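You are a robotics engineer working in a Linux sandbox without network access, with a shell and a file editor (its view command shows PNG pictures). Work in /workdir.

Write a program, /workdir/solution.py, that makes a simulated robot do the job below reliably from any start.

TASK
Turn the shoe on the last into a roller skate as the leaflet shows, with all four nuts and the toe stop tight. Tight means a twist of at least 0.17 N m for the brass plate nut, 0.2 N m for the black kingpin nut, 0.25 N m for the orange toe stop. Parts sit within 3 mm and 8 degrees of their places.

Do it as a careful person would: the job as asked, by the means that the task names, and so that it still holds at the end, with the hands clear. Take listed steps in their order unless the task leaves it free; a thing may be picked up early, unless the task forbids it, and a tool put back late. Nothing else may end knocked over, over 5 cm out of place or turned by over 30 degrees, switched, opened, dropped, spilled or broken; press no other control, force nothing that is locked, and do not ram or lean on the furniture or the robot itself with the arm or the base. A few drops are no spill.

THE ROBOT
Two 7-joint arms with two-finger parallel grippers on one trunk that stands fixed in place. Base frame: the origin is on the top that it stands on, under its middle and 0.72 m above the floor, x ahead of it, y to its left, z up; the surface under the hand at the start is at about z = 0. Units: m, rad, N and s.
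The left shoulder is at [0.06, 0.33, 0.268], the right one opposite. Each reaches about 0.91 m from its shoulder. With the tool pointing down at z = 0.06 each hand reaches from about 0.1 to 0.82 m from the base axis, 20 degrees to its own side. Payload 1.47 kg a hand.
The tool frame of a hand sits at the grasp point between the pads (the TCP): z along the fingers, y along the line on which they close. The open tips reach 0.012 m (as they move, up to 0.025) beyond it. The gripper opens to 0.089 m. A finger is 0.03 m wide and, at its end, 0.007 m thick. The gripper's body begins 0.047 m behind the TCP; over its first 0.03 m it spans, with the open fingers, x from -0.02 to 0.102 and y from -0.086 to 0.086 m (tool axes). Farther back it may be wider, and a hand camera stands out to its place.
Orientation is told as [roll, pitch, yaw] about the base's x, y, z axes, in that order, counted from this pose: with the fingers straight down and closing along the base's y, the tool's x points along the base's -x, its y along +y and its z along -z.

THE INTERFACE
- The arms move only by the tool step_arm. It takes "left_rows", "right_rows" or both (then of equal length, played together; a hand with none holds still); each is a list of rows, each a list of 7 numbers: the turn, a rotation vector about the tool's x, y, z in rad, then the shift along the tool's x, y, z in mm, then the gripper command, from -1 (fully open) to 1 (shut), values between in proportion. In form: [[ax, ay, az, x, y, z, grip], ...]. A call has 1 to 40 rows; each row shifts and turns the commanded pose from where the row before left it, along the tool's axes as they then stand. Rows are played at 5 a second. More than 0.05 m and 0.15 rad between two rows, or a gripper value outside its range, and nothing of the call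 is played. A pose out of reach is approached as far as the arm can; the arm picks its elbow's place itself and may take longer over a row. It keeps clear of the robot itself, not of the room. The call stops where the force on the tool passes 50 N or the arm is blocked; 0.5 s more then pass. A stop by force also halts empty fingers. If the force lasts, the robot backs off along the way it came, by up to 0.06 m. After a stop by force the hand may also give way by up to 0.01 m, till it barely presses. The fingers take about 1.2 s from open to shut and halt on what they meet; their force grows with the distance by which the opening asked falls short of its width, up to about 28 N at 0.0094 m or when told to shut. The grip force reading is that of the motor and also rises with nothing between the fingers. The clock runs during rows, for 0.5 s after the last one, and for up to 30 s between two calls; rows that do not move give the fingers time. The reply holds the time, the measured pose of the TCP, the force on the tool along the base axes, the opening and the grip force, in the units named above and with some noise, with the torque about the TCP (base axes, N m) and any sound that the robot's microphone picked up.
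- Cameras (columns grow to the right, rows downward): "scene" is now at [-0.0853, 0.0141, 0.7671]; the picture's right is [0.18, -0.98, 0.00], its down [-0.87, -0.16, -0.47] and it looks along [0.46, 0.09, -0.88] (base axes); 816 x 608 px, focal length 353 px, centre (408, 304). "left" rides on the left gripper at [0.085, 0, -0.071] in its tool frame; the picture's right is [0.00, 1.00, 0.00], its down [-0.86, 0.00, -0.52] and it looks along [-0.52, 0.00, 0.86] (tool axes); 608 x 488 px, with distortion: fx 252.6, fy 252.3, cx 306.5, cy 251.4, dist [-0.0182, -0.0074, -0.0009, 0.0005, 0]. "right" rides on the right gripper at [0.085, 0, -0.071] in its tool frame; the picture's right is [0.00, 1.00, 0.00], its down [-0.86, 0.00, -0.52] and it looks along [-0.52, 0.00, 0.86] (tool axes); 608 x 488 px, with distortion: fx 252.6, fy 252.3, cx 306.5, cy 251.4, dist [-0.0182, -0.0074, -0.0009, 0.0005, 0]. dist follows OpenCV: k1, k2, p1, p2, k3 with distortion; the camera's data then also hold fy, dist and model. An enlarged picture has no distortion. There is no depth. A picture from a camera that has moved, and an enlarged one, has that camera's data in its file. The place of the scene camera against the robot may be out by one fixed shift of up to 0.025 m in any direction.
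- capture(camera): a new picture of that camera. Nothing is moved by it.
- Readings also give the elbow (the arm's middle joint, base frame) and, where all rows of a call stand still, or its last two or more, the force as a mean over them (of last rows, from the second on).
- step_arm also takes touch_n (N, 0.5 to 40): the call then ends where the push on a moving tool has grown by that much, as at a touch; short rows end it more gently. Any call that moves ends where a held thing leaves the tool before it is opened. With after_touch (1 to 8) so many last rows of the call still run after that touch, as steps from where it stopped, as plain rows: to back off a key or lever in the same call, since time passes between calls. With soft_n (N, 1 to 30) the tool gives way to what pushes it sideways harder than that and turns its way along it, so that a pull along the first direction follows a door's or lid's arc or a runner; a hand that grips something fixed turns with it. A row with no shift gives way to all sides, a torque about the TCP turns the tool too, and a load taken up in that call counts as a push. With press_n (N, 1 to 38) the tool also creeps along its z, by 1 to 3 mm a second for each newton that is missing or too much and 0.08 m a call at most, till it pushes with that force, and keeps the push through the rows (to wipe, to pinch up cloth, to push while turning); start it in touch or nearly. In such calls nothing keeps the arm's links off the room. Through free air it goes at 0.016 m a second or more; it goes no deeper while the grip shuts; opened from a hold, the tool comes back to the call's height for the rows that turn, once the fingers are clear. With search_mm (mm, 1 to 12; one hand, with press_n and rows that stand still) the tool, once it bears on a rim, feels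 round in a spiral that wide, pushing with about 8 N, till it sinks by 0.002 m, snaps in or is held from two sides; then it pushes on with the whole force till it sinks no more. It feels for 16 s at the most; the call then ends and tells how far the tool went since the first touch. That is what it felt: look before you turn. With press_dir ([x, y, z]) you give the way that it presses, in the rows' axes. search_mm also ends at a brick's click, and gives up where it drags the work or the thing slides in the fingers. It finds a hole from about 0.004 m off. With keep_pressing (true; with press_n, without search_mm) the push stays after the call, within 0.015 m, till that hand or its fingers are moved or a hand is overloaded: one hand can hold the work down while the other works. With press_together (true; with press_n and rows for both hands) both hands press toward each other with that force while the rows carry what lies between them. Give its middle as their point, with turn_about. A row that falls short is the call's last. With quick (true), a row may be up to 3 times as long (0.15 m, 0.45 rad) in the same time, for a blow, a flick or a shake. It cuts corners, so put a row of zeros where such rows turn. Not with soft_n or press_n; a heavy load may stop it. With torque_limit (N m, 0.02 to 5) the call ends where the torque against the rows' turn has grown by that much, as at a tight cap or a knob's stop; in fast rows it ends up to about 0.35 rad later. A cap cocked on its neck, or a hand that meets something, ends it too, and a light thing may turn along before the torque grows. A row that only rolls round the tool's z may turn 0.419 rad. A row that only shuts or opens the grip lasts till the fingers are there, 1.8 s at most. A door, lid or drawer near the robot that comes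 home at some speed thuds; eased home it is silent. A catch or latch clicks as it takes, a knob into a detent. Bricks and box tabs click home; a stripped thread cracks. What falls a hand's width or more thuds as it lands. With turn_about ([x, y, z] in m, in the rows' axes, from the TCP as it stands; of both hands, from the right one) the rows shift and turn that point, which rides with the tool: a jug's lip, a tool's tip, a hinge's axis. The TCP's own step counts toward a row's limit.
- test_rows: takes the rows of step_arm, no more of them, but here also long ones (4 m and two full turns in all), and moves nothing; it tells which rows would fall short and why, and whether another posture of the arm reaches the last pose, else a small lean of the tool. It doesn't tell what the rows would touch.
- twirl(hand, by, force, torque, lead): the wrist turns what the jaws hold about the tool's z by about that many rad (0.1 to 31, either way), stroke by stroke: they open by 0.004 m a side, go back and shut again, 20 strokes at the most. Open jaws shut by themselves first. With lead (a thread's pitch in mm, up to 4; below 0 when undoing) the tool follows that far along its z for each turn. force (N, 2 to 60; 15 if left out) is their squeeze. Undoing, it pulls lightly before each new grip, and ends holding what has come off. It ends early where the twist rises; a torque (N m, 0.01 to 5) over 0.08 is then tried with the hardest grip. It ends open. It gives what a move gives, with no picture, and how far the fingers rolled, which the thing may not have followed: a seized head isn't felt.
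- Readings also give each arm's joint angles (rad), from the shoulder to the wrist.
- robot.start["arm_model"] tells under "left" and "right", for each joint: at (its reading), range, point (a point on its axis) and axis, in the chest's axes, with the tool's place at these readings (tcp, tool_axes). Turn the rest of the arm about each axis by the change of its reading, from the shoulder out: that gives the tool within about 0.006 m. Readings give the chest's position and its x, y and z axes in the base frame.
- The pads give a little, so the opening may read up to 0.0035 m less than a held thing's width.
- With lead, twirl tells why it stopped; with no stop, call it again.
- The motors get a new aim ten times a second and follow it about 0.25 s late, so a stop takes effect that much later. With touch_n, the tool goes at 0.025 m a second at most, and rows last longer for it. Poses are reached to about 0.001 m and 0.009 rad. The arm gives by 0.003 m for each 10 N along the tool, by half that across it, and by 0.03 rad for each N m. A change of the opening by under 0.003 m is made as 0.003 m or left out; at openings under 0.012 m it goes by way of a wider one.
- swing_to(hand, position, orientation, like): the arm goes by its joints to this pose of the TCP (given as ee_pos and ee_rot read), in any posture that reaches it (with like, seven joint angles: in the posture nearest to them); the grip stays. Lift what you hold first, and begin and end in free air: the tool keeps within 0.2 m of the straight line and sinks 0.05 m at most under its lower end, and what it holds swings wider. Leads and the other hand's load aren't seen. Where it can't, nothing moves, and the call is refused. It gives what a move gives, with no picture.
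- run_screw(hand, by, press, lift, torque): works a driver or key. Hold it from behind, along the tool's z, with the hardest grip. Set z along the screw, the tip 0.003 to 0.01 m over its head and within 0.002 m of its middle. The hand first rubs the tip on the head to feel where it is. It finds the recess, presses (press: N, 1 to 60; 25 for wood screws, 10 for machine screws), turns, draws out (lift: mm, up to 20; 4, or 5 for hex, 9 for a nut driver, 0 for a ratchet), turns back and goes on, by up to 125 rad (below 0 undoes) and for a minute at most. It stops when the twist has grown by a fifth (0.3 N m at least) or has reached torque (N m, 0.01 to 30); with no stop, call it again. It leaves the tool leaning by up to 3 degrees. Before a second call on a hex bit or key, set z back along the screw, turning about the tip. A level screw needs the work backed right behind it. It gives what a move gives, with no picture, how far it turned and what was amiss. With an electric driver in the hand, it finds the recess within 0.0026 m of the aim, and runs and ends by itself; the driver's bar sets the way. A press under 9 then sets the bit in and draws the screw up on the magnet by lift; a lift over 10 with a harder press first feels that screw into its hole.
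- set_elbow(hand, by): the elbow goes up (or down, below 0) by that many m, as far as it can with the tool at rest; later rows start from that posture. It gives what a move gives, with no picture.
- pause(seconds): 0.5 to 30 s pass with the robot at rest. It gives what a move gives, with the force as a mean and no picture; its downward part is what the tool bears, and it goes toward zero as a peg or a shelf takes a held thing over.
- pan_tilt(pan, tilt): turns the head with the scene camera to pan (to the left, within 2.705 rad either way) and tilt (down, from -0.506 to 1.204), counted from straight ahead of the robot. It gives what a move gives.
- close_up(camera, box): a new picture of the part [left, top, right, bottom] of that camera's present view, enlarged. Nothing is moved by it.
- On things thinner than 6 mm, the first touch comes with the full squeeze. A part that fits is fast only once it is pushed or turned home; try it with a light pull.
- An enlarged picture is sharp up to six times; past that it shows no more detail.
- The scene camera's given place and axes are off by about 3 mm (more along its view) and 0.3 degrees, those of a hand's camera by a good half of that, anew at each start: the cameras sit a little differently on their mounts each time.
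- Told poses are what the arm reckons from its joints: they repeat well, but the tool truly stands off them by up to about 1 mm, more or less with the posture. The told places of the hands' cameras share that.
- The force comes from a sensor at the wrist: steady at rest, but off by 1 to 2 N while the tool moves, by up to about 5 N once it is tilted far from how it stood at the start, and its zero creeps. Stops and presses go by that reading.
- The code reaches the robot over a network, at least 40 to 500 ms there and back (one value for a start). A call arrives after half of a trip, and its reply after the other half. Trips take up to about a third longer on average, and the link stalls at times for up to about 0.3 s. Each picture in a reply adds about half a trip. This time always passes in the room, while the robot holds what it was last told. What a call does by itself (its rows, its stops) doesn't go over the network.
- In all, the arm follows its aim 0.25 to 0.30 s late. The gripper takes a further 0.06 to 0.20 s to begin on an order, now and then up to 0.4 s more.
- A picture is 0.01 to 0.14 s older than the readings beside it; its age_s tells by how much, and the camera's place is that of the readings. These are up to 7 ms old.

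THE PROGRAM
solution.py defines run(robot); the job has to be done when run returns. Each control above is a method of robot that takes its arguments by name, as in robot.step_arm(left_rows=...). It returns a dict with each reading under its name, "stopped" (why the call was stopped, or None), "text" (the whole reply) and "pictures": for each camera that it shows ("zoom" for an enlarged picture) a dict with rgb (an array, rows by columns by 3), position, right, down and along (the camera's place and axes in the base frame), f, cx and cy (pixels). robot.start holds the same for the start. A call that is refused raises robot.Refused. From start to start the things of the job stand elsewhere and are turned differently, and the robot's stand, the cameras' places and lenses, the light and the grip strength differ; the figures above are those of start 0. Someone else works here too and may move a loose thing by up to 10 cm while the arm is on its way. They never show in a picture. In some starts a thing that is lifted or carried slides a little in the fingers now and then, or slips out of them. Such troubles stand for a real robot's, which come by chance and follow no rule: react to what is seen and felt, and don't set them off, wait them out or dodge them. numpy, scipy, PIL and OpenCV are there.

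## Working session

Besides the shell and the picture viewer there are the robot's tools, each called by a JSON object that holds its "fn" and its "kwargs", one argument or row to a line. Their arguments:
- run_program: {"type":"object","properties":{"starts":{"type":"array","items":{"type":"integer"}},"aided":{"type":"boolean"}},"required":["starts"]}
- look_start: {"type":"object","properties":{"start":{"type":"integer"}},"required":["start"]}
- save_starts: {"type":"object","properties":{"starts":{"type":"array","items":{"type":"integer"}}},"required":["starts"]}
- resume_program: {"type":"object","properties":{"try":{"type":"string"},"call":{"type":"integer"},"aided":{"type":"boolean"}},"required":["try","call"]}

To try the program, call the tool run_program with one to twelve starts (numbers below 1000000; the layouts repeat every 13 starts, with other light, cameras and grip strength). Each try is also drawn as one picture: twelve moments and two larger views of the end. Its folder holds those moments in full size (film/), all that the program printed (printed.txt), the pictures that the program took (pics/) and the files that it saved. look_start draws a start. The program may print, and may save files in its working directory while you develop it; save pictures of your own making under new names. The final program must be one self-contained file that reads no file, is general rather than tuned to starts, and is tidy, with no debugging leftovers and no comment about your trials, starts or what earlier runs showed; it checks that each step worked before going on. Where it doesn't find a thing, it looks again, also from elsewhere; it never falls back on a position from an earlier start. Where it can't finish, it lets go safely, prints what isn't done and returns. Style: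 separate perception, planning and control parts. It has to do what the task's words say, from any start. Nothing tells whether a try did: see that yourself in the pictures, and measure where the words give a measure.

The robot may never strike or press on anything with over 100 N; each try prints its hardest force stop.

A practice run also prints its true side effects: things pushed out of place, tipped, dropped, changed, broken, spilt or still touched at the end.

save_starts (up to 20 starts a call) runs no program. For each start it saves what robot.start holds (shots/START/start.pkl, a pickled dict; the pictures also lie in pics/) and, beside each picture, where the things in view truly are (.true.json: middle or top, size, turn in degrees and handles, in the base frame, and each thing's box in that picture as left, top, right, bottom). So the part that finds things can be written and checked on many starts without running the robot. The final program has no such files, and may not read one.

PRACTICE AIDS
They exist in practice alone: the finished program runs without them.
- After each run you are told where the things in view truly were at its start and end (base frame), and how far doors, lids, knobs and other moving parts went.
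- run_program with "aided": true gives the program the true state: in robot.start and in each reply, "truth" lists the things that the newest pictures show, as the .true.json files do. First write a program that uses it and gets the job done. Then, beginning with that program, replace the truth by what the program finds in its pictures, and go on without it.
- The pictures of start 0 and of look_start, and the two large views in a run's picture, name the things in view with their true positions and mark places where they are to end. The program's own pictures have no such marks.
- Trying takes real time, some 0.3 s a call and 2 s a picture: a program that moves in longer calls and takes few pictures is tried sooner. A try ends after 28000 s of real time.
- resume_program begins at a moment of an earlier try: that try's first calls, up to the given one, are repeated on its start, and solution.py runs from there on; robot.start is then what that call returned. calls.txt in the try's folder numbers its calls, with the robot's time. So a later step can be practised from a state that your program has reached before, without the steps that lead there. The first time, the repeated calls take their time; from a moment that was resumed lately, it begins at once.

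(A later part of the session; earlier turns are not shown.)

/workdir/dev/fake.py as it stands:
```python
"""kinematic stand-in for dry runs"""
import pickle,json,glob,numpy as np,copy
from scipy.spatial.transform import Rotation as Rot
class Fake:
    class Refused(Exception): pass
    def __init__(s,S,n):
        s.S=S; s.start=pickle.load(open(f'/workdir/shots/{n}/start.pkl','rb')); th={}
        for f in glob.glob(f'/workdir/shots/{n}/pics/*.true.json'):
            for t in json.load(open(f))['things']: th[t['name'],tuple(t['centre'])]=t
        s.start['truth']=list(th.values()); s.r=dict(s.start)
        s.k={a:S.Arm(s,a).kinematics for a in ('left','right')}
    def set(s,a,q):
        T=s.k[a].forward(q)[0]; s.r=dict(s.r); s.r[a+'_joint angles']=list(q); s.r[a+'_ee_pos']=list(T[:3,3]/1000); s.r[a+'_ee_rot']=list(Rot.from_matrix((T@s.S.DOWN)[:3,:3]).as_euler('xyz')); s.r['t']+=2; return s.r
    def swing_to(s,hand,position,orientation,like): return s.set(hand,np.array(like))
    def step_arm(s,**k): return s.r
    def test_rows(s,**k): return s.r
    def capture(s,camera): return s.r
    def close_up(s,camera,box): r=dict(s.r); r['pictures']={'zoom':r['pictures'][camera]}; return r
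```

```bash
cd /workdir; cat src/d_motion.py src/e_grasping.py
```

```text
# =================================================================================================
# Planning: the arm's postures, the free room, and ways through it
# =================================================================================================

WRIST = (0, 0, -247)        # in the tool's frame
SWIVEL = 0.95               # rad; an elbow that leans so far lets the wrist come nearer the shoulder
TRAVEL_HEIGHT = 320.0


class Kinematics:
    """Where a seven-joint arm's tool is for given joint angles, and the other way round."""

    def __init__(self, model, chest):
        self.zero = np.array(model["at"])
        self.low, self.high = np.array(model["range"]).T
        self.points = carry(chest, 1000 * np.array(model["point"]))
        self.axes = unit(model["axis"]) @ chest[:3, :3].T
        tool = shift(*(1000 * np.array(model["tcp"])))
        tool[:3, :3] = Rotation.from_matrix(np.array(model["tool_axes"]).T).as_matrix()
        self.tool = chest @ tool
        self.shoulder = self.points[0]
        self.sense = np.sign(self.axes[0, 2])

    def forward(self, joints):
        """The tool's pose, and a point on each joint's axis and its direction."""
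        rotation, offset = np.eye(3), np.zeros(3)
        points, axes = np.empty((2, 7, 3))
        for i, change in enumerate(joints - self.zero):
            points[i], axes[i] = rotation @ self.points[i] + offset, rotation @ self.axes[i]
            rotation = rotation @ cv2.Rodrigues(change * self.axes[i])[0]
            offset = points[i] - rotation @ self.points[i]
        pose = shift(*offset)
        pose[:3, :3] = rotation
        return pose @ self.tool, points, axes

    def solve(self, goal, joints, keep_swivel=False):
        """The joint angles near the given ones that bring the tool to a pose, or None."""
        joints, least = np.array(joints, float), np.inf
        for count in range(25):
            pose, points, axes = self.forward(joints)
            error = np.r_[(goal - pose)[:3, 3] / 300, rotation_vector(goal @ inverse(pose))]
            if length(error) < 3e-4:
                return joints
            if count > 5 and length(error) > 0.9 * least:
                break
            least = length(error)
            jacobian = np.vstack([np.cross(axes, pose[:3, 3] - points).T / 300, axes.T])
            jacobian[:, 2] *= not keep_swivel
            change = jacobian.T @ np.linalg.solve(jacobian @ jacobian.T + 1e-3 * np.eye(6), error)
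            joints += change / max(1, np.abs(change).max() / 0.5)
            joints[:6] = np.clip(joints, self.low, self.high)[:6]
        return None

    def slack(self, joints):
        """How far the joints are from the ends of their ranges."""
        return min((joints - self.low).min(), (self.high - joints).min())

    def bearing(self, place):
        return np.arctan2(*(place - self.shoulder)[1::-1])

    def posture(self, goal, swivel=0.0):
        """Elbow-up joint angles for a tool pose that leave every joint some play, or None."""
        bearing = self.bearing(carry(goal, WRIST))
        roll = (bearing - np.arctan2(-goal[1, 0], -goal[0, 0])) % (2 * np.pi) - np.pi
        guess = np.array([self.sense * bearing, -0.3, 0, 2.4, 0, 1.0, self.sense * roll])
        joints = self.solve(goal, guess + swivel * np.array([-0.65, 0, 1, 0, 0.9, 0, -0.6]), keep_swivel=True)
        if joints is None:
            return None
        joints[6] = (joints[6] + np.pi) % (2 * np.pi) - np.pi
        return joints if self.slack(joints) > 0.05 and abs(joints[4]) < 2.0 else None

    def follow(self, joints, goal):
        """The joint angles after a straight move to a pose, or None if a joint runs out."""
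        start = self.forward(joints)[0]
        steps = 1 + int(gap_between(start, goal)[0] / 30)
        turning = rotation_vector(inverse(start) @ goal)
        for share in np.arange(1, steps + 1) / steps:
            place = start[:3, 3] + share * (goal - start)[:3, 3]
            after = self.solve(moved_to(start @ spin(share * turning), place), joints)
            if after is None or self.slack(after) < 0.02 or np.abs(after - joints).max() > 0.6:
                return None
            joints = after
        return joints

    def raised(self, joints, height):
        """A posture above the given one with the tool upright and the wrist rolled alike."""
        place = place_of(self.forward(joints)[0])
        bearing = self.bearing(place)
        radius = np.clip(length((place - self.shoulder)[:2]), 260, 560)
        place = self.shoulder * (1, 1, 0) + (radius * np.cos(bearing), radius * np.sin(bearing), height)
        yaw = bearing - np.pi - self.sense * np.clip(joints[6], -2.9, 2.9)
        return self.posture(shift(*place) @ spin(yaw * Z) @ DOWN)


def hand_boxes(opening, load=None):
    """The boxes, in the tool's frame, around the hand and what it holds."""
    boxes = hand_shape(round(opening), round(opening)).solids
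    return boxes if load is None else (*boxes, Box(*zip(load.points.min(0), load.points.max(0))))


class Room:
    """Everything that one arm must keep clear of, as points, and the ground."""

    def __init__(self, arm, ground, solids):
        self.arm, self.ground = arm, ground
        self.points = np.concatenate([carry(pose, shape.skin) for shape, pose in solids])
        self.foreign = self.points[length((self.points - arm.shoulder)[:, :2]) > 90][::3]

    def height_of(self, points, margin=1.0):
        """How far the lowest of some points is above the board or the table."""
        points = points[points[:, 2] < points[:, 2].min() + BOARD_TOP]
        return (points[:, 2] - self.ground.level(points, margin, ())).min()

    def clearance(self, boxes, tool, sweep=np.zeros(3), enough=30.0):
        """The least distance to the things from boxes on the tool, while it shifts along its axes."""
        low = np.array([box.low for box in boxes]) + np.minimum(sweep, 0)
        high = np.array([box.high for box in boxes]) + np.maximum(sweep, 0)
        points = carry(inverse(tool), self.points)
        points = points[((points > low.min(0) - enough) & (points < high.max(0) + enough)).all(1), None]
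        gaps = np.maximum(np.maximum(low - points, points - high), 0)
        return np.sqrt(np.einsum("ijk,ijk->ij", gaps, gaps).min(initial=enough ** 2))

    def arm_clearance(self, joints, boxes):
        """The least distance from the hand and the forearm to anything, the ground included."""
        tool = self.arm.forward(joints)[0]
        corners = np.array([list(itertools.product(*zip(box.low, box.high))) for box in boxes]).reshape(-1, 3)
        return min(self.clearance(boxes, tool), self.link_clearance(joints), self.height_of(carry(tool, corners), 10))

    def link_clearance(self, joints):
        elbow, wrist = self.arm.forward(joints)[1][[3, 5]]
        return length(self.foreign[:, None] - np.linspace(elbow, wrist, 5)).min() - 60

    def reach(self, *poses, swivel=0.0):
        """The posture at the first of some poses, if the tool can go on straight through the others."""
        postures = [self.arm.posture(poses[0], swivel)]
        for pose in poses[1:]:
            postures.append(None if postures[-1] is None else self.arm.follow(postures[-1], pose))
        if postures[-1] is not None and min(map(self.link_clearance, postures)) > 10:
            return postures[0]
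        return None

    def sees(self, eye, target):
        """Whether nothing tall stands between an eye and a target."""
        offsets = self.points[self.points[:, 2] > target[2] + 45] - target
        line = unit(eye - target)
        offsets = offsets[offsets @ line < length(eye - target)]
        return length(np.cross(offsets, line)).min(initial=np.inf) > 16


def routes(room, start, goal, boxes):
    """Lists of postures that lead by joint moves from start to goal, the best first."""
    def clearance(a, b):
        steps = 2 + int(max(np.abs(b - a)[:6].max() / 0.06, abs(b - a)[6] / 0.2))
        return min(room.arm_clearance(joints, boxes) for joints in np.linspace(a, b, steps))

    wanted = min(18.0, *(0.85 * room.arm_clearance(end, boxes) for end in (start, goal)))
    up, over = room.arm.raised(start, TRAVEL_HEIGHT), room.arm.raised(goal, TRAVEL_HEIGHT)
    unrolled = None if over is None else room.arm.raised(np.r_[start[:6], over[6]], TRAVEL_HEIGHT)
    second_best = []
    for vias in ([], [up], [over], [up, over], [up, unrolled, over]):
        if all(via is not None for via in vias):
            route = [*vias, goal]
            least = min(clearance(a, b) for a, b in zip([start, *vias], route))
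            if least >= max(wanted, 4):
                yield route
            elif least >= 4:
                second_best.append((-least, len(second_best), route))
    yield from (route for *_, route in sorted(second_best))


def travel_time(start, goal):
    return max(np.abs(goal - start)[:6].max(), 0.5 * abs(goal - start)[6])


def viewpoints(room, joints, target, height, boxes):
    """Postures from which the hand's camera looks down at a target, the handiest first."""
    for extra, aside in ((0, 0.25), (0, 0), (60, 0.1), (60, 0.4), (130, 0.1), (130, 0.45)):
        found = []
        for yaw in range(0, 360, 20):
            eye = shift(*target) @ shift(z=height + extra) @ turn(Z, yaw) @ DOWN @ shift(aside * (height + extra))
            tool = eye @ shift(*-CAMERA_PLACE)
            if room.clearance(boxes, tool) >= 22 and room.sees(place_of(eye), target):
                posture = room.reach(tool)
                if posture is not None:
                    found.append(posture)
        yield from sorted(found, key=lambda posture: travel_time(joints, posture))[:3]


def parking(arm):
    """A posture that leaves the table to the other arm."""
    bearing = 55 * np.sign(arm.shoulder[1])
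    return arm.posture(shift(*arm.shoulder[:2], TRAVEL_HEIGHT) @ turn(Z, bearing) @ shift(300) @ turn(Z, 180) @ DOWN)


def parked_shape(arm):
    """The room that a parked arm takes."""
    foot, hand = shift(*arm.shoulder[:2]), arm.forward(parking(arm))[0]
    return Shape(tube(170, 0, 205, foot), tube(285, 205, 600, foot), tube(230, -300, 30, hand), step=7)


# =================================================================================================
# Planning: how to take a part, how to bring it to its seat and where to put it down
# =================================================================================================

STEEPEST = 62.0         # the tool's tilt
HOVER = 75.0            # the gap between a carried part and the sole
RELEASE = 6.0           # how much wider the jaws go to leave a part


@dataclass
class Grasp:
    tool: np.ndarray        # where the jaws shut
    load: Thing             # the part in the tool's frame, once they are shut
    opening: float
    cost: float
    ready: np.ndarray = None        # the posture from which the hand goes straight in

    @property
    def before(self):
        return self.tool @ shift(z=-85 if self.load.part in RINGS else -100)

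    @property
    def after(self):
        return shift(z=60) @ self.tool


def squared(thing):
    """The pose of a round part, turned about its axis till its y axis lies level."""
    axis = thing.pose[:3, 2]
    heading = np.arctan2(axis[1], axis[0]) if length(axis[:2]) > 1e-3 else 0.0
    return shift(*thing.place) @ spin(heading * Z) @ turn(Y, angle_between(axis, Z))


def holds(part):
    """The ways to hold a part, as (cost, the tool's pose in the part's frame)."""
    def tool(aside=0.0, short=0.0, width=part.width):
        return DOWN @ shift(-aside, 0, part.bite - short - finger_reach(width))

    if part is PLATE:
        return [(0.0, shift(14, 0, 3) @ turn(Z, yaw) @ tool()) for yaw in (0, 180)]
    if part is TRUCK:
        by_hanger = [(roll / 4, turn(Y, -roll) @ shift(y=side * 14) @ turn(Z, yaw) @ tool())
                     for roll in (0, 8) for side in (-1, 1) for yaw in (-90, 90)]
        by_wheel = [(2.0, turn(Y, -roll) @ shift(y=side * WHEEL_Y) @ turn(Z, yaw) @ tool(0, 13, WHEEL_WIDTH))
                    for roll in range(-15, 76, 10) for side in (-1, 1) for yaw in (0, 180)]
        return by_hanger + by_wheel
    waist = 8 if part is TOE_STOP else 0
    return [(abs(lean) / 10 + off_centre + off_depth, shift(z=waist) @ turn(Y, lean) @ tool(aside, short))
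            for lean in (*range(-165, 166, 15), -8, 8, -20, 20, -37, 37)
            for aside, off_centre in ((3, 0), (-4, 0.6), (10, 1.2), (-10, 1.2))
            for short, off_depth in ((0, 0), (2, 1), (-3, 0))[:3 if abs(lean) > 20 else 2]]


def grasp_poses(thing, hold):
    """The tool poses at which shutting the jaws gives a hold."""
    if thing.part not in ROUND:
        return [thing.pose @ hold]
    pose = squared(thing)
    return [pose @ turn(Z, yaw) @ hold for yaw in range(0, 360, 15)]


def seatings(room, seat, place, load, joints):
    """The (tool pose, posture above it) pairs that bring a load to rest on its pin, the best first."""
    if tilt_of(inverse(load.pose) @ DOWN) > (24 if load.part in ROUND else 12) or load.width != load.part.width:
        return
    boxes = hand_shape(round(load.width), round(load.width + RELEASE)).solids
    now, ranked = room.arm.forward(joints)[0], []
    for yaw in range(0, 360, 15) if load.part in ROUND else [0]:
        tool = shift(z=seat.landing) @ place @ turn(Z, yaw) @ inverse(load.pose)
        gap = min(room.clearance(boxes, shift(z=z) @ tool, enough=4) for z in (0, 15))
        if gap > 0.8 or load.part not in ROUND:
            ranked.append((gap_between(now, tool)[1] / 200 - gap, yaw, tool))
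    for *_, tool in sorted(ranked):
        posture = room.reach(hover_over(tool, load), tool)
        if posture is not None:
            yield tool, posture


def hover_over(tool, load):
    return shift(z=SOLE_TOP + HOVER - carry(tool, load.points)[:, 2].min()) @ tool


def lettings(load):
    """The (cost, turn, height) at which a load can be let go over level ground, so that it comes to
    lie well; the best first."""
    part = load.part
    if part in ROUND:
        upright = (0, 9) if part is TOE_STOP else (0, 11, 22, 32)
        tilts = {side * tilt for tilt in (*upright, 80, 90, 100, 170, 180) for side in (-1, 1)}
    else:
        tilts = [TRUCK_DROOP, 10, 0] if part is TRUCK else [0]
    hand = hand_shape(round(load.width), round(load.width + 2 * RELEASE))
    found = []
    for tilt in tilts:
        lying = turn(Y, tilt)
        tool = lying @ inverse(load.pose)
        if tilt_of(tool @ DOWN) <= STEEPEST:
            bottom, tips = carry(lying, part.shape.skin)[:, 2].min(), carry(tool, hand.skin)[:, 2].min() - 0.7
            if tips > bottom - 2.5:
                wrong = abs(tilt - TRUCK_DROOP * (part is TRUCK))
                cost = wrong / 10 + max(bottom - tips, 0) + tilt_of(tool @ DOWN) / 25
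                found.append((cost, lying, -min(bottom, tips)))
    return sorted(found, key=lambda letting: letting[0])


def put_downs(room, load, near):
    """The (tool pose, posture above it) pairs that lay a load on a free spot of the board."""
    part, ground = load.part, room.ground
    spots = carry(ground.shoe, [(x, y, FLOOR) for x in spaced(*BOARD_X, 30) for y in spaced(*BOARD_Y, 30)])
    spots = spots[ground.over(BOARD, spots, -min(part.size, 50) - 22)]
    spots = [spot for spot in spots if length((room.points - spot)[:, :2]).min() > min(part.size, 45) + 22]
    tall = room.points[room.points[:, 2] > 100]
    spots.sort(key=lambda spot: length(spot - near) + 2 * abs(length((spot - room.arm.shoulder)[:2]) - 400)
               - 3 * min(length((tall - spot)[:, :2]).min(), 140))
    boxes = hand_boxes(load.width + 2 * RELEASE, load)
    for _, lying, height in lettings(load):
        for spot in spots[:25]:
            for yaw in range(0, 360, 30):
                tool = shift(*spot) @ shift(z=height) @ turn(Z, yaw) @ lying @ inverse(load.pose)
                if room.clearance(boxes, tool, -50 * Z) > 14:
                    posture = room.reach(shift(z=60) @ tool, tool, tool @ shift(z=-50))
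                    if posture is not None:
                        yield tool, posture


def grasps(thing, wanted=None):
    """All ways to take a thing, the plainest first; those turned otherwise than wanted cost more."""
    found = []
    for cost, hold in holds(thing.part):
        load = Thing(thing.part, inverse(hold))
        for tool in grasp_poses(thing, hold):
            tilt = angle_between(tool[:3, 2], -Z)
            if tilt <= STEEPEST and all(sum(gap_between(tool, failed)) > 10 for failed in thing.failed):
                awkward = tilt / 30 + 3 * abs(tool[2, 1])
                astray = 0 if wanted is None or gap_between(tool, wanted)[1] < 18 else 2.5
                found += [Grasp(tool, load, load.width + play, cost + awkward + astray + tight)
                          for play, tight in ((12, 0), (7, 1.5))]
    return sorted(found, key=lambda grasp: grasp.cost)


def approach(room, grasp):
    """The posture from which the hand goes straight in to a grasp and lifts the thing, or None."""
    poses = grasp.before, grasp.tool, grasp.after
    cramped = min(length(carry(pose, WRIST) - room.arm.shoulder) for pose in poses) < 235
    postures = (room.reach(*poses, swivel=swivel) for swivel in ((0, SWIVEL, -SWIVEL) if cramped else (0,)))
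    return next((posture for posture in postures if posture is not None), None)


def best_grasp(room, thing, seat, place, joints, wanted=None):
    """The handiest way for one arm to take a thing for its seat, or None.

    A grasp from which the thing has to be put down and taken anew costs more.
    """
    @lru_cache(maxsize=None)
    def sequel(load):
        if next(seatings(room, seat, place, load, joints), None):
            return 0.0
        return min([5 + cost for cost, *_ in lettings(load)], default=np.inf)

    best = None
    for grasp in grasps(thing, wanted):
        limit = np.inf if best is None else best.cost
        if grasp.cost >= limit:
            break
        if grasp.cost + sequel(grasp.load) >= limit:
            continue
        hand = hand_shape(round(grasp.load.width), round(grasp.opening))
        gap = room.clearance(hand.solids, grasp.tool, -60 * Z, enough=8)
        height = room.height_of(carry(grasp.tool, hand.skin)) if gap > 2 else 0
        grasp.cost += sequel(grasp.load) + (8 - gap) / 3 + max(2 - height, 0)
        if height > 0.6 and grasp.cost < limit:
            grasp.ready = approach(room, grasp)
            if grasp.ready is not None:
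                grasp.cost += 0.3 * travel_time(joints, grasp.ready) + 2 * abs(grasp.ready[2])
                best = grasp if grasp.cost < limit else best
    return best
```

```bash
cd /workdir; cat src/f_arm.py src/g_looking.py; cat dev/debug.py dev/build.sh dev/ed.py
```

```text
# =================================================================================================
# Control: the arms
# =================================================================================================

class Arm:
    """Moves one arm and reads it, in mm and in poses."""

    def __init__(self, robot, side):
        self.robot, self.side, self.reply = robot, side, robot.start
        chest = shift(*(1000 * np.array(robot.start["chest position"])))
        chest[:3, :3] = np.array(robot.start["chest axes"]).T
        self.kinematics = Kinematics(robot.start["arm_model"][side], chest)
        self.parked = parked_shape(self.kinematics)
        self.aim = self.tool                    # the commanded pose
        self.opening = self.width               # the commanded opening
        self.load = None                        # what it holds, in the tool's frame
        self.shoe = None                        # where the shoe stands by this arm's reckoning
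        self.camera_error = np.zeros(3)         # in the tool's frame
        self.tint = 1.0
        self.lens, self.lens_tool = Picture(robot.start["pictures"][side]), self.tool

    def read(self, name):
        return np.array(self.reply[f"{self.side}_{name}"], float)

    @property
    def tool(self):
        pose = shift(*(1000 * self.read("ee_pos")))
        pose[:3, :3] = Rotation.from_euler("xyz", self.read("ee_rot")).as_matrix()
        return pose @ DOWN

    @property
    def joints(self):
        return self.read("joint angles")

    @property
    def width(self):
        return 1000 * float(self.read("grip_width"))

    @property
    def roll(self):
        """The wrist's angle, counted the way that tightens."""
        return self.kinematics.sense * self.joints[6]

    def picture(self, screens=(), place=None, reach=None):
        """A picture of the hand's camera: all that it sees, or enlarged around a place."""
        if place is None:
            data = self.robot.capture(camera=self.side)["pictures"][self.side]
        else:
            corners = place + reach * np.r_[np.eye(3), -np.eye(3)]
            pixels = self.lens.project(carry(self.lens_tool @ inverse(self.tool), corners))
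            size = self.lens.size
            half = size / 2 * np.clip((np.ptp(pixels, axis=0) / size).max(), 0.17, 1)
            middle = np.clip((pixels.min(0) + pixels.max(0)) / 2, half, size - half)
            box = [int(value) for value in (*(middle - half), *(middle + half))]
            data = self.robot.close_up(camera=self.side, box=box)["pictures"]["zoom"]
        hand = hand_shape(round(self.width), round(self.width)), self.tool
        return Picture(data, self.tool[:3, :3] @ self.camera_error, self.tint, [hand, *screens])

    def check_load(self):
        if self.load is not None and self.width < self.load.width - 5:
            part, self.load = self.load.part, None
            raise Trouble(f"the {part.name} left the fingers")

    def row(self, change=np.eye(4)):
        grip = np.clip(1 - 2 * self.opening / WIDEST_OPENING, -1, 1)
        return [float(value) for value in (*rotation_vector(change), *change[:3, 3], grip)]

    def rows_to(self, goal, step=35.0, turning=0.13):
        """Rows for a straight move from the commanded pose."""
        vector = rotation_vector(inverse(self.aim) @ goal)
        count = max(1, int(np.ceil(max(gap_between(self.aim, goal)[0] / step, length(vector) / turning))))
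        poses = [moved_to(self.aim @ spin(share * vector), self.aim[:3, 3] + share * (goal - self.aim)[:3, 3])
                 for share in np.linspace(0, 1, count + 1)]
        return [self.row(inverse(a) @ b) for a, b in zip(poses, poses[1:])]

    def play(self, rows, **options):
        """Plays rows and returns why they were stopped, or None."""
        for first in range(0, len(rows), 40):
            batch = rows[first:first + 40]
            self.reply = self.robot.step_arm(**{f"{self.side}_rows": batch}, **options)
            for row in batch:
                self.aim = self.aim @ shift(*row[3:6]) @ spin(row[:3])
            if self.reply["stopped"] or "press_n" in options:
                self.aim = self.tool
            self.check_load()
            if self.reply["stopped"]:
                return self.reply["stopped"]
        return None

    def move(self, goal, step=35.0, **options):
        return self.play(self.rows_to(goal, step), **options)

    def can_reach(self, goal):
        return "fall short" not in self.robot.test_rows(**{f"{self.side}_rows": self.rows_to(goal)})["text"]

    def settle(self, goal, within=0.7):
        """Moves to a pose and takes out what the arm's friction leaves of the way."""
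        stopped = self.move(goal, 10, touch_n=7)
        for _ in range(3):
            error = (goal - self.tool)[:3, 3]
            if stopped or length(np.cross(error, goal[:3, 2])) < within:
                break
            stopped = self.move(shift(*(0.7 * error)) @ self.aim, touch_n=7)
        return stopped

    def grip(self, opening):
        if abs(opening - self.opening) > 0.5:
            self.opening = opening
            self.play([self.row()])

    def let_go(self, play=RELEASE):
        load, self.load = self.load, None
        self.grip(load.width + play)

    def swing(self, joints):
        """Goes to a posture by the joints; False if the robot will not, or takes another one."""
        goal = self.kinematics.forward(joints)[0]
        orientation = Rotation.from_matrix((goal @ DOWN)[:3, :3]).as_euler("xyz")
        try:
            self.reply = self.robot.swing_to(hand=self.side, position=(place_of(goal) / 1000).tolist(),
                                             orientation=orientation.tolist(), like=joints.tolist())
        except self.robot.Refused:
            return False
        self.aim = self.tool if self.reply["stopped"] else goal
        self.check_load()
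        if self.reply["stopped"]:
            raise Trouble(f"the {self.side} arm was stopped on its way")
        if np.abs(self.joints - joints).max() > 0.7:
            self.move(shift(z=max(TRAVEL_HEIGHT + 100 - self.aim[2, 3], 0)) @ self.aim, 25)
            return False
        return True

    def go(self, room, posture):
        """Goes to a posture by a clear route; False if there is none."""
        for skipped in range(3):
            ways = routes(room, self.joints, posture, hand_boxes(self.width, self.load))
            route = next(itertools.islice(ways, skipped, None), None)
            if route is None or all(self.swing(via) for via in route):
                return route is not None
        return False


class Bench:
    """The two arms, of which one works while the other stands aside, and the scene before them."""

    def __init__(self, robot):
        self.robot = robot
        self.arms = [Arm(robot, side) for side in ("left", "right")]
        self.arm = None
        self.scene = Scene(find_shoe(robot), [arm.kinematics.shoulder for arm in self.arms])
        self.dismissed = []                 # places that looked like a part and were none

    def room(self, arm=None, without=None):
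        arm = arm or self.arm
        solids = self.scene.solids([thing for thing in self.scene.loose if thing is not without])
        return Room(arm.kinematics, self.scene.ground, [*solids, (self.other(arm).parked, np.eye(4))])

    def park(self, arm):
        posture = parking(arm.kinematics)
        if travel_time(arm.joints, posture) > 0.2 and not arm.go(self.room(arm), posture):
            raise Trouble(f"the {arm.side} arm finds no way out")

    def use(self, arm):
        if arm is not self.arm:
            self.park(self.other(arm))
            self.arm = arm
            self.scene.shoe = self.scene.shoe if arm.shoe is None else arm.shoe

    def other(self, arm):
        return self.arms[arm is self.arms[0]]

    def arm_for(self, place):
        return min(self.arms, key=lambda arm: abs(place[1] - arm.kinematics.shoulder[1]) - 150 * (arm is self.arm))

    def view(self, target, height):
        """Brings the camera above a target; False if it cannot get there."""
        room, arm = self.room(), self.arm
        postures = viewpoints(room, arm.joints, target, height, hand_boxes(arm.width, arm.load))
        return any(arm.go(room, posture) for posture in itertools.islice(postures, 8))

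    def close_up(self, place, part):
        """An enlarged picture of a part at a place."""
        large = [thing for thing in self.scene.loose if thing.part in LARGE and length(thing.place - place) > 25]
        return self.arm.picture(self.scene.solids(large), place, part.size + 22)


# =================================================================================================
# Control: looking
# =================================================================================================

TABLE_MIDDLE = np.array([300.0, 0.0, 0.0])


def find_shoe(robot):
    """The shoe's rough pose, from the first pictures or else by turning the head."""
    def pictures():
        yield from (robot.start["pictures"][camera] for camera in ("left", "right", "scene"))
        for pan, tilt in itertools.product((0.0, 0.5, -0.5), (1.15, 0.85)):
            robot.pan_tilt(pan=pan, tilt=tilt)
            yield robot.capture(camera="scene")["pictures"]["scene"]

    for data in pictures():
        fit = find_sole(Picture(data), TABLE_MIDDLE, 220)
        if fit.quality > 0.6:
            return fit.pose
    raise Trouble("the shoe is not to be seen")


def views_around(bench, tool, yaws):
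    """Takes the tool to a pose in the skate's frame, turned by each of some yaws; yields at each."""
    arm, room = bench.arm, bench.room()
    postures = [room.reach(bench.scene.skate @ tool @ turn(Z, yaw) @ DOWN) for yaw in yaws]
    postures = sorted((posture for posture in postures if posture is not None), key=lambda posture: posture[6])
    if postures and abs(postures[-1][6] - arm.joints[6]) < abs(postures[0][6] - arm.joints[6]):
        postures.reverse()
    yield from (posture for posture in postures if arm.go(room, posture))


def measure_shoe(bench, arm):
    """Finds the studs from four sides, which also tells how the camera sits on the hand."""
    scene = bench.scene
    bench.use(arm)
    for first_yaw in (0, 30, 60):
        if not bench.view(place_of(scene.shoe), 240 + first_yaw):
            continue
        arm.tint = 1.0
        picture = arm.picture(scene.solids([]))
        tint = board_tint(picture, scene.ground)
        arm.tint = 1.0 if tint is None else tint
        picture.screens = picture.screens[:1]
        sole = find_sole(picture, place_of(scene.shoe), 45)
        if sole.quality > 0.5 and bench.other(arm).shoe is None:
            scene.shoe = sole.pose
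        sightings = []
        for _ in views_around(bench, shift(z=75), range(first_yaw, 360, 90)):
            studs = find_studs(arm.picture([], carry(scene.shoe, 9 * Z), 40), scene.shoe)
            if studs.quality > 0.45:
                sightings.append((arm.tool, studs.pose))
        if len(sightings) >= 3:
            shoe, camera_error, disagreement = calibrate(sightings)
            if disagreement < 1.3:
                scene.shoe = arm.shoe = shoe
                arm.camera_error = camera_error
                return
    raise Trouble(f"the {arm.side} camera does not make out the studs")


def measure_plate(bench):
    """Finds the plate on the sole: its holes have play, and the shoe can creep over the board."""
    scene = bench.scene
    for yaws, reach in (((90, 270), 0), ((60, 240), 20), ((120, 300), 60)):
        others = [(seat.part.shape, scene.place_for(seat)) for seat in scene.fitted[1:]]
        pictures = [bench.arm.picture(others) for _ in views_around(bench, shift(22, 0, 110 + reach), yaws)]
        start = scene.skate
        if reach and pictures:
            poses = [start @ turn(Z, yaw) for yaw in np.arange(-reach / 2, reach / 2 + 1, 2)]
            start = search_shape(PLATE.shape, poses, pictures[-1], reach, 1.2)[0].pose
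        fit = fit_shape(PLATE.shape, start, pictures, (2.5, 2.5, 0.5, 0.3, 0.3, 2), 2.5)
        if fit.quality > 0.4:
            plate = inverse(scene.shoe) @ fit.pose
            scene.plate = shift(*plate[:2, 3]) @ turn(Z, heading_of(plate))
            return
    raise Trouble("the plate is not to be seen on the sole")


def inspect(bench, parts, rough, earlier=()):
    """Takes an enlarged picture of a place; returns which of some parts lies there, and the picture."""
    picture = bench.close_up(place_of(rough), max(parts, key=lambda part: part.size))
    return identify(parts, rough, [*earlier, picture], bench.scene.ground), picture


def recheck(bench, thing, earlier=()):
    """Takes an enlarged picture of a loose thing, corrects or forgets it, and returns the picture."""
    scene = bench.scene
    parts = [part for part in RINGS if scene.wanted(part)] if thing.part in RINGS else [thing.part]
    found, picture = inspect(bench, parts, thing.rough, earlier)
    if found is not None and found.part is thing.part:
        thing.correct(found)
    else:
        scene.loose.remove(thing)
        if found is not None:
            scene.add(found)
    return picture


def look_round(bench, least=0.11, thorough=False):
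    """Takes a picture and brings what is known of the loose parts in it up to date.

    A thorough look takes in the sole as well, and trusts no earlier sighting.
    """
    scene = bench.scene
    picture = bench.arm.picture(scene.solids([]))
    fixed = list(picture.screens)
    views = [view(picture, scene.ground) for view in ((ground_view, sole_view) if thorough else (ground_view,))]

    def plain(place, radius):
        points = place + radius * np.array([X, Y, -X, -Y])
        return in_range(picture, place) and picture.shows(points).all()

    def matches(thing, rough):
        return length(picture.onto_level(thing.place, rough[2, 3]) - place_of(rough)) < 8 + thing.part.size / 4

    for kinds in (*([part] for part in LARGE), RINGS):
        parts = [part for part in kinds if scene.wanted(part)]
        if not parts:
            continue
        if kinds is RINGS:
            picture.screens += [(thing.part.shape, thing.pose) for thing in scene.loose if thing.part in LARGE]
        hints = [rough for view in views
                 for rough in (find_spots(view, least) if kinds is RINGS else find_patches(parts[0], view))]
        for thing in list(scene.loose):
            if thing in scene.loose and thing.part in parts and plain(thing.place, 0.6 * thing.part.size):
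                if thorough or not any(matches(thing, rough) for rough in hints):
                    recheck(bench, thing)
        for rough in hints:
            place = place_of(rough)
            known = any(matches(thing, rough) for thing in scene.loose if thing.part in parts)
            if not known and plain(place, 4) and all(length(place - other) > 9 for other in bench.dismissed):
                found, _ = inspect(bench, parts, rough)
                if found is not None:
                    scene.add(found)
                if found not in scene.loose:
                    bench.dismissed.append(place)
    picture.screens = fixed
    return picture


def search(bench, parts):
    """Looks over the board, then over the sole and the table too, till all of some parts are found."""
    scene = bench.scene
    for margin, height, least in ((0, 330, 0.11), (100, 260, 0.07), (60, 200, 0.04)):
        bench.dismissed = []
        xs, ys = (spaced(low - margin, high + margin, 30) for low, high in (BOARD_X, BOARD_Y))
        on_sole = [(x, y, 9) for x in spaced(-120, 150, 20) for y in (-32, 32) if margin]
        unseen = carry(scene.shoe, [(x, y, FLOOR + 9) for x in xs for y in ys] + on_sole)
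        unseen = unseen[~SHOE.holds(carry(inverse(scene.shoe), unseen)) & ~scene.trunk.holds(unseen)]
        for _ in range(18):
            if not any(scene.missing(part) for part in parts):
                return
            if len(unseen):
                crowd = (length(unseen[:, None] - unseen) < 0.4 * height).sum(1)
                handy = [1 if bench.arm_for(place) is bench.arm else 0.2 for place in unseen]
                target = unseen[np.argmax(crowd * handy / (300 + length(unseen - place_of(bench.arm.tool))))]
                bench.use(bench.arm_for(target))
                if bench.view(target, height):
                    picture = look_round(bench, least, thorough=margin > 0)
                    seen = in_range(picture, unseen) & picture.shows(unseen)
                    unseen = unseen[~(seen & (np.abs(unseen[:, 2] - target[2]) < 50))]
                unseen = unseen[length(unseen - target) > 45]


def examine(bench, thing, earlier=()):
    """Makes sure of a loose thing by an enlarged picture, and returns the picture."""
    picture = recheck(bench, thing, earlier) if thing in bench.scene.loose else None
    if thing not in bench.scene.loose:
        raise Trouble(f"the {thing.part.name} is no longer where it was seen")
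    return picture


def look_at_load(bench):
    arm = bench.arm
    picture = arm.picture([], carry(arm.tool, arm.load.place), arm.load.part.size + 14)
    arm.load = find_in_hand(arm.load, arm.tool, picture)


def height_on_pin(bench, seat, least):
    """How far above its seat the part is seen on its pin, or None if it is not there."""
    scene, arm = bench.scene, bench.arm
    place = scene.place_for(seat)
    over = shift(seat.pose[0, 3], 0, 125)
    at_hand = [None] if length((place_of(arm.tool) - place_of(place))[:2]) < 30 else []
    best = None
    for _ in itertools.chain(at_hand, views_around(bench, over, (0, 180))):
        picture = bench.close_up(place_of(place) + seat.entry / 3 * Z, seat.part)
        found = find_on_pin(seat, place, picture)
        best = found if best is None or found.quality > best.quality else best
        if best.quality > least + 0.1 and best.place[2] - place[2, 3] < 2.5:
            break
    return best.place[2] - place[2, 3] if best is not None and best.quality > least else None


# ---------------------------------------------------------------- DEV ONLY
import builtins, time, traceback
np.set_printoptions(precision=1, suppress=True, linewidth=200)
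LOG = open('log.txt', 'w'); STATE = dict(t=0, n=0, truth=[], bench=None)
def log(*a): builtins.print(f"[{STATE['n']} {STATE['t']:.0f}]", *a, file=LOG, flush=True)
def print(*a):
    log('##', *a)
    if 'done' != str(a[0])[-4:]: builtins.print(f"{STATE['t']:.0f}", *a)
TRUE_NAMES = {'brass nut':'brass plate nut','red cushion':'red truck cushion','white cushion':'white truck cushion','retainer':'cushion retainer','black nut':'black kingpin nut','green spacer':'green toe spacer','toe stop':'orange toe stop','truck':'skate truck','plate':'blue skate plate'}
def true_of(part, pose):
    c = carry(pose, (22.5, 0, 28.5) if part is PLATE else (5, 0, 0) if part is TRUCK else (0, 0, 0))
    ts = [t for t in STATE['truth'] if t['name'] == TRUE_NAMES[part.name]]
    if not ts: return ''
    t = min(ts, key=lambda t: length(1000 * np.array(t['centre']) - c))
    return f"ERR {c - 1000 * np.array(t['centre'])} true tilt {t['tilt']} yaw {t['yaw']}"
def brief(th): return 'None' if th is None else f"{th.part.name} {th.place} tilt {tilt_of(th.pose):.0f} hd {heading_of(th.pose):.0f} q {th.quality:.2f} {true_of(th.part, th.pose)}"
class Proxy:
    def __init__(s, r): s.r = r; s.start = r.start; s.Refused = r.Refused
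    def __getattr__(s, name):
        f = getattr(s.r, name)
        def call(**k):
            STATE['n'] += 1
            try: r = f(**k)
            except s.Refused as e: log('  .', name, 'REFUSED', str(e)[:200]); raise
            if r.get('truth'): STATE['truth'] = r['truth']
            if 't' in r and r['t'] is not None: STATE['t'] = float(r['t'])
            if name in ('step_arm', 'swing_to'):
                side = k.get('hand') or ('left' if 'left_rows' in k else 'right')
                o = {a: (np.round(b, 2) if a != 'press_dir' else '') for a, b in k.items() if a in ('touch_n', 'press_n', 'torque_limit')}
                extra = [l[:170] for l in r['text'].split('\n') if not l.startswith(('left', 'right', 't:', 'chest', 'head', 'stopped', 'truth')) and l.strip()]
                log('  .', name[:5], side[0], len(k.get(side + '_rows', [])), ' '.join(f'{a[:3]}{b}' for a, b in o.items()), 1000 * np.array(r[side + '_ee_pos']), np.degrees(r[side + '_ee_rot']).round(), 'F', np.array(r[side + '_ft_force']), 'Tz', r[side + '_wrist_torque'][2], 'w', round(1000 * r[side + '_grip_width'], 1), 'j7', round(r[side + '_joint angles'][6], 2), (r['stopped'] or '')[:90].replace('stopped in row', 'STOP').replace('the force on the tool changed by as much as was asked', 'touch'), *extra)
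            elif name == 'test_rows':
                if 'every row is in reach' not in r['text']: log('  . test', r['text'][:250])
            else: log('  .', name, k.get('box', ''))
            return r
        return call
def spy(name, show):
    f = globals()[name]
    def g(*a, **k):
        t = time.process_time(); r = f(*a, **k); log(name, show(r, *a), f'cpu {time.process_time() - t:.1f}'); return r
    globals()[name] = g
def rel(a, b):
    d = inverse(a) @ b; return f"{d[:3, 3]} {np.degrees(rotation_vector(d))}"
spy('identify', lambda r, parts, rough, pics, g: f"{len(parts)} at {place_of(rough)} x{len(pics)} -> {brief(r)}")
spy('find_sole', lambda r, *a: f"{place_of(r.pose)} {heading_of(r.pose):.1f} q {r.quality:.2f}")
spy('find_studs', lambda r, *a: f"{place_of(r.pose)} {heading_of(r.pose):.1f} q {r.quality:.2f}")
spy('calibrate', lambda r, *a: f"{place_of(r[0])} {heading_of(r[0]):.2f} cam {r[1]} dis {r[2]:.2f}")
spy('find_in_hand', lambda r, load, tool, p: f"{r.part.name} was {load.place} now {r.place} change {rel(load.pose, r.pose)} q {r.quality:.2f} {true_of(r.part, tool @ r.pose)}")
spy('find_on_pin', lambda r, seat, place, p: f"{seat.name} {rel(place, r.pose)} q {r.quality:.2f} {true_of(r.part, r.pose)}")
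spy('best_grasp', lambda r, room, th, *a: f"{'L' if room.arm.shoulder[1] > 0 else 'R'} {th.part.name} " + ('None' if r is None else f"c {r.cost:.1f} at {place_of(r.tool)} tilt {tilt_of(r.tool @ DOWN):.0f} lean {tilt_of(inverse(r.load.pose) @ DOWN):.0f} held {r.load.place} op {r.opening:.0f}"))
spy('measure_plate', lambda r, b: f"{place_of(b.scene.plate)} {heading_of(b.scene.plate):.2f}")
spy('search', lambda r, b, parts: f"{len(b.scene.loose)} known; missing {[p.name for p in (*LARGE, *RINGS) if b.scene.missing(p)]}")
spy('lower', lambda r, arm, seat, tool: f"{seat.name} off {place_of(arm.tool) - place_of(tool)}")
_run = run
def run(robot):
    try: _run(Proxy(robot))
    except Exception: log(traceback.format_exc()); builtins.print(traceback.format_exc()[-900:])
    builtins.print('end', STATE['t'], 'cpu', round(time.process_time()))
#!/bin/bash
# build.sh [extra files...]: solution.py = src/* (+ dev extras)
cd /workdir; cat src/*.py "$@" > solution.py; python3 -m pyflakes solution.py 2>/dev/null; python3 -c "import ast;ast.parse(open('solution.py').read())"; wc -l solution.py
def edit(f, *pairs):
    p='/workdir/'+(f if '/' in f else 'src/'+f); s=open(p).read()
    for a,b in pairs:
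        assert s.count(a)==1,(f,s.count(a),a)
        s=s.replace(a,b)
    open(p,'w').write(s)
```

```bash
cd /workdir; ls runs | tail -30; ls runs/017_start39; cat dev/t_pin.py; cat dev/t_v1.py; cat dev/t_v2.py; cat dev/runs.py
```

```text
013_start22
013_start24
013_start25
014_start14
014_start23
015_start26
015_start27
015_start28
015_start29
015_start30
015_start31
015_start32
015_start33
015_start34
015_start35
015_start37
015_start38
016_start0
017_start39
017_start40
017_start41
017_start42
017_start43
017_start44
017_start45
017_start46
017_start47
017_start48
017_start50
017_start51
calls.txt
film
film.png
log.txt
pics
printed.txt
solution.py
import re,sys,glob,collections,numpy as np
D=collections.defaultdict(list)
for f in sorted(glob.glob(f'/workdir/runs/01[4-9]_start*/log.txt')+glob.glob('/workdir/runs/02*_start*/log.txt')):
    for l in open(f):
        m=re.search(r'find_on_pin (.*?)( at the \w+)? \[(.*?)\] \[.*?\] q (\S+) ERR \[(.*?)\]',l)
        if m:
            e=np.array([float(x) for x in m[5].split()]); D[m[1],bool(np.linalg.norm(e[:2])<8)].append((float(m[4]),float(m[3].split()[2]),e[2]))
for k in sorted(D):
    v=np.array(D[k]); print(k,len(v),'q',np.percentile(v[:,0],[0,10,50,100]).round(2),'h',np.percentile(v[:,1],[0,50,90,100]).round(1),'errz',np.percentile(v[:,2],[0,50,100]).round(1) if k[1] else '')
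from runs import *
ims=[];lab=[]
def add(run,calls):
    R=parse(run)
    for r in R:
        if r['call'] in calls and not r['wide']:
            im=cv2.imread(r['file']); ims.append(cv2.resize(im,(500,400))); lab.append(f"{run[-2:]} {r['call']}")
add('017_start47',(748,760,799,802)); add('017_start39',(319,329,333,341,371))
sheet(ims,3,labels=lab)
from runs import *
R=parse('017_start47'); g=S.Ground(shoe_of(47)); ims=[]
for r in R:
    if r['call'] in (748,760,799,802) and not r['wide']:
        p=picture(r); at=vec(re.search(r'at \[([^\]]*)\]',r['ids'][0])[1])
        th=S.locate(S.TOE_STOP,S.shift(*at),[p],g,15)
        poses=[S.rested(S.TOE_STOP,S.shift(*at)@w,p,g) for w in S.ways_to_lie(S.TOE_STOP)]
        print(r['call'],th.place,S.tilt_of(th.pose),th.quality,[(round(S.tilt_of(f.pose)),round(f.quality,2)) for f in S.search_shape(S.TOE_STOP.shape,poses,p,15,1.2)[:6]])
        ims.append(draw(p,[(S.TOE_STOP.shape,th.pose)],1.6))
sheet(ims,4)
"""offline access to the pictures of logged runs"""
from data import *
import re
np.set_printoptions(precision=1,suppress=True,linewidth=190)
from fake import Fake
_A={s:S.Arm(Fake(S,0),s) for s in ('left','right')}
def vec(s): return np.array([float(x) for x in s.split()])
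def parse(run):
    """list of picture records, each with the identify lines that followed it"""
    n=int(run.split('start')[1]); d=f'/workdir/runs/{run}'
    fs=sorted((f for f in glob.glob(d+'/pics/*.png') if not f.split('/')[-1].startswith('000')),key=lambda f:int(f.split('/')[-1].split('_')[0]))
    recs=[]; side=None; tool={}; w={'left':89,'right':89}; cam={'left':np.zeros(3),'right':np.zeros(3)}; done=0
    for line in open(d+'/log.txt'):
        m=re.match(r'\[(\d+) (\d+)\]\s+(.*)',line)
        if not m: continue
        c,t,rest=int(m[1]),int(m[2]),m[3]
        k=re.match(r'\. (swing|step_) ([lr]) \d+ [^\[]*\[([^\]]*)\] \[([^\]]*)\].* w ([\d.]+)',rest)
        if k:
            side={'l':'left','r':'right'}[k[2]]; T=S.shift(*vec(k[3])); T[:3,:3]=S.Rotation.from_euler('xyz',vec(k[4]),degrees=True).as_matrix(); tool[side]=T@S.DOWN; w[side]=float(k[5])
        elif rest.startswith(('. capture','. close_up')):
            recs.append(dict(call=c,t=t,side=side,tool=tool.get(side),w=w[side] if side else 89,cam=cam[side].copy() if side else 0,wide='capture' in rest,ids=[],run=run,n=n,done=done))
        elif rest.startswith('calibrate'): cam[side]=vec(re.search(r'cam \[([^\]]*)\]',rest)[1])
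        elif rest.startswith(('identify','find_')) and recs: recs[-1]['ids'].append(rest)
        elif rest.endswith(': done'): done+=1
    # pictures also come with moves; keep those of the same kind in order
    zs=[f for f in fs if 'zoom' in f]; k=0
    for r in recs:
        if not r['wide']: r['file']=zs[k]; k+=1
    assert k==len(zs),(k,len(zs))
    ws=[f for f in fs if 'zoom' not in f]; k=0
    for r in recs:
        if r['wide']: r['file']=ws[k]; k+=1
    assert k==len(ws),(k,len(ws))
    tints={}
    for r in recs:
        if r['wide'] and r['side'] and r['side'] not in tints:
            r['tint']=1.0; t=S.board_tint(picture(r),S.Ground(shoe_of(n))); tints[r['side']]=1.0 if t is None else t
        r['tint']=tints.get(r['side'],1.0)
    return recs
def picture(r,more=()):
    w=round(r['w']); sc=S.Scene(shoe_of(r['n']),[a.kinematics.shoulder for a in _A.values()])
    return S.Picture(raw(r['file']),r['tool'][:3,:3]@r['cam'],r['tint'],[(S.hand_shape(w,w),r['tool']),*sc.solids([]),*more])
```

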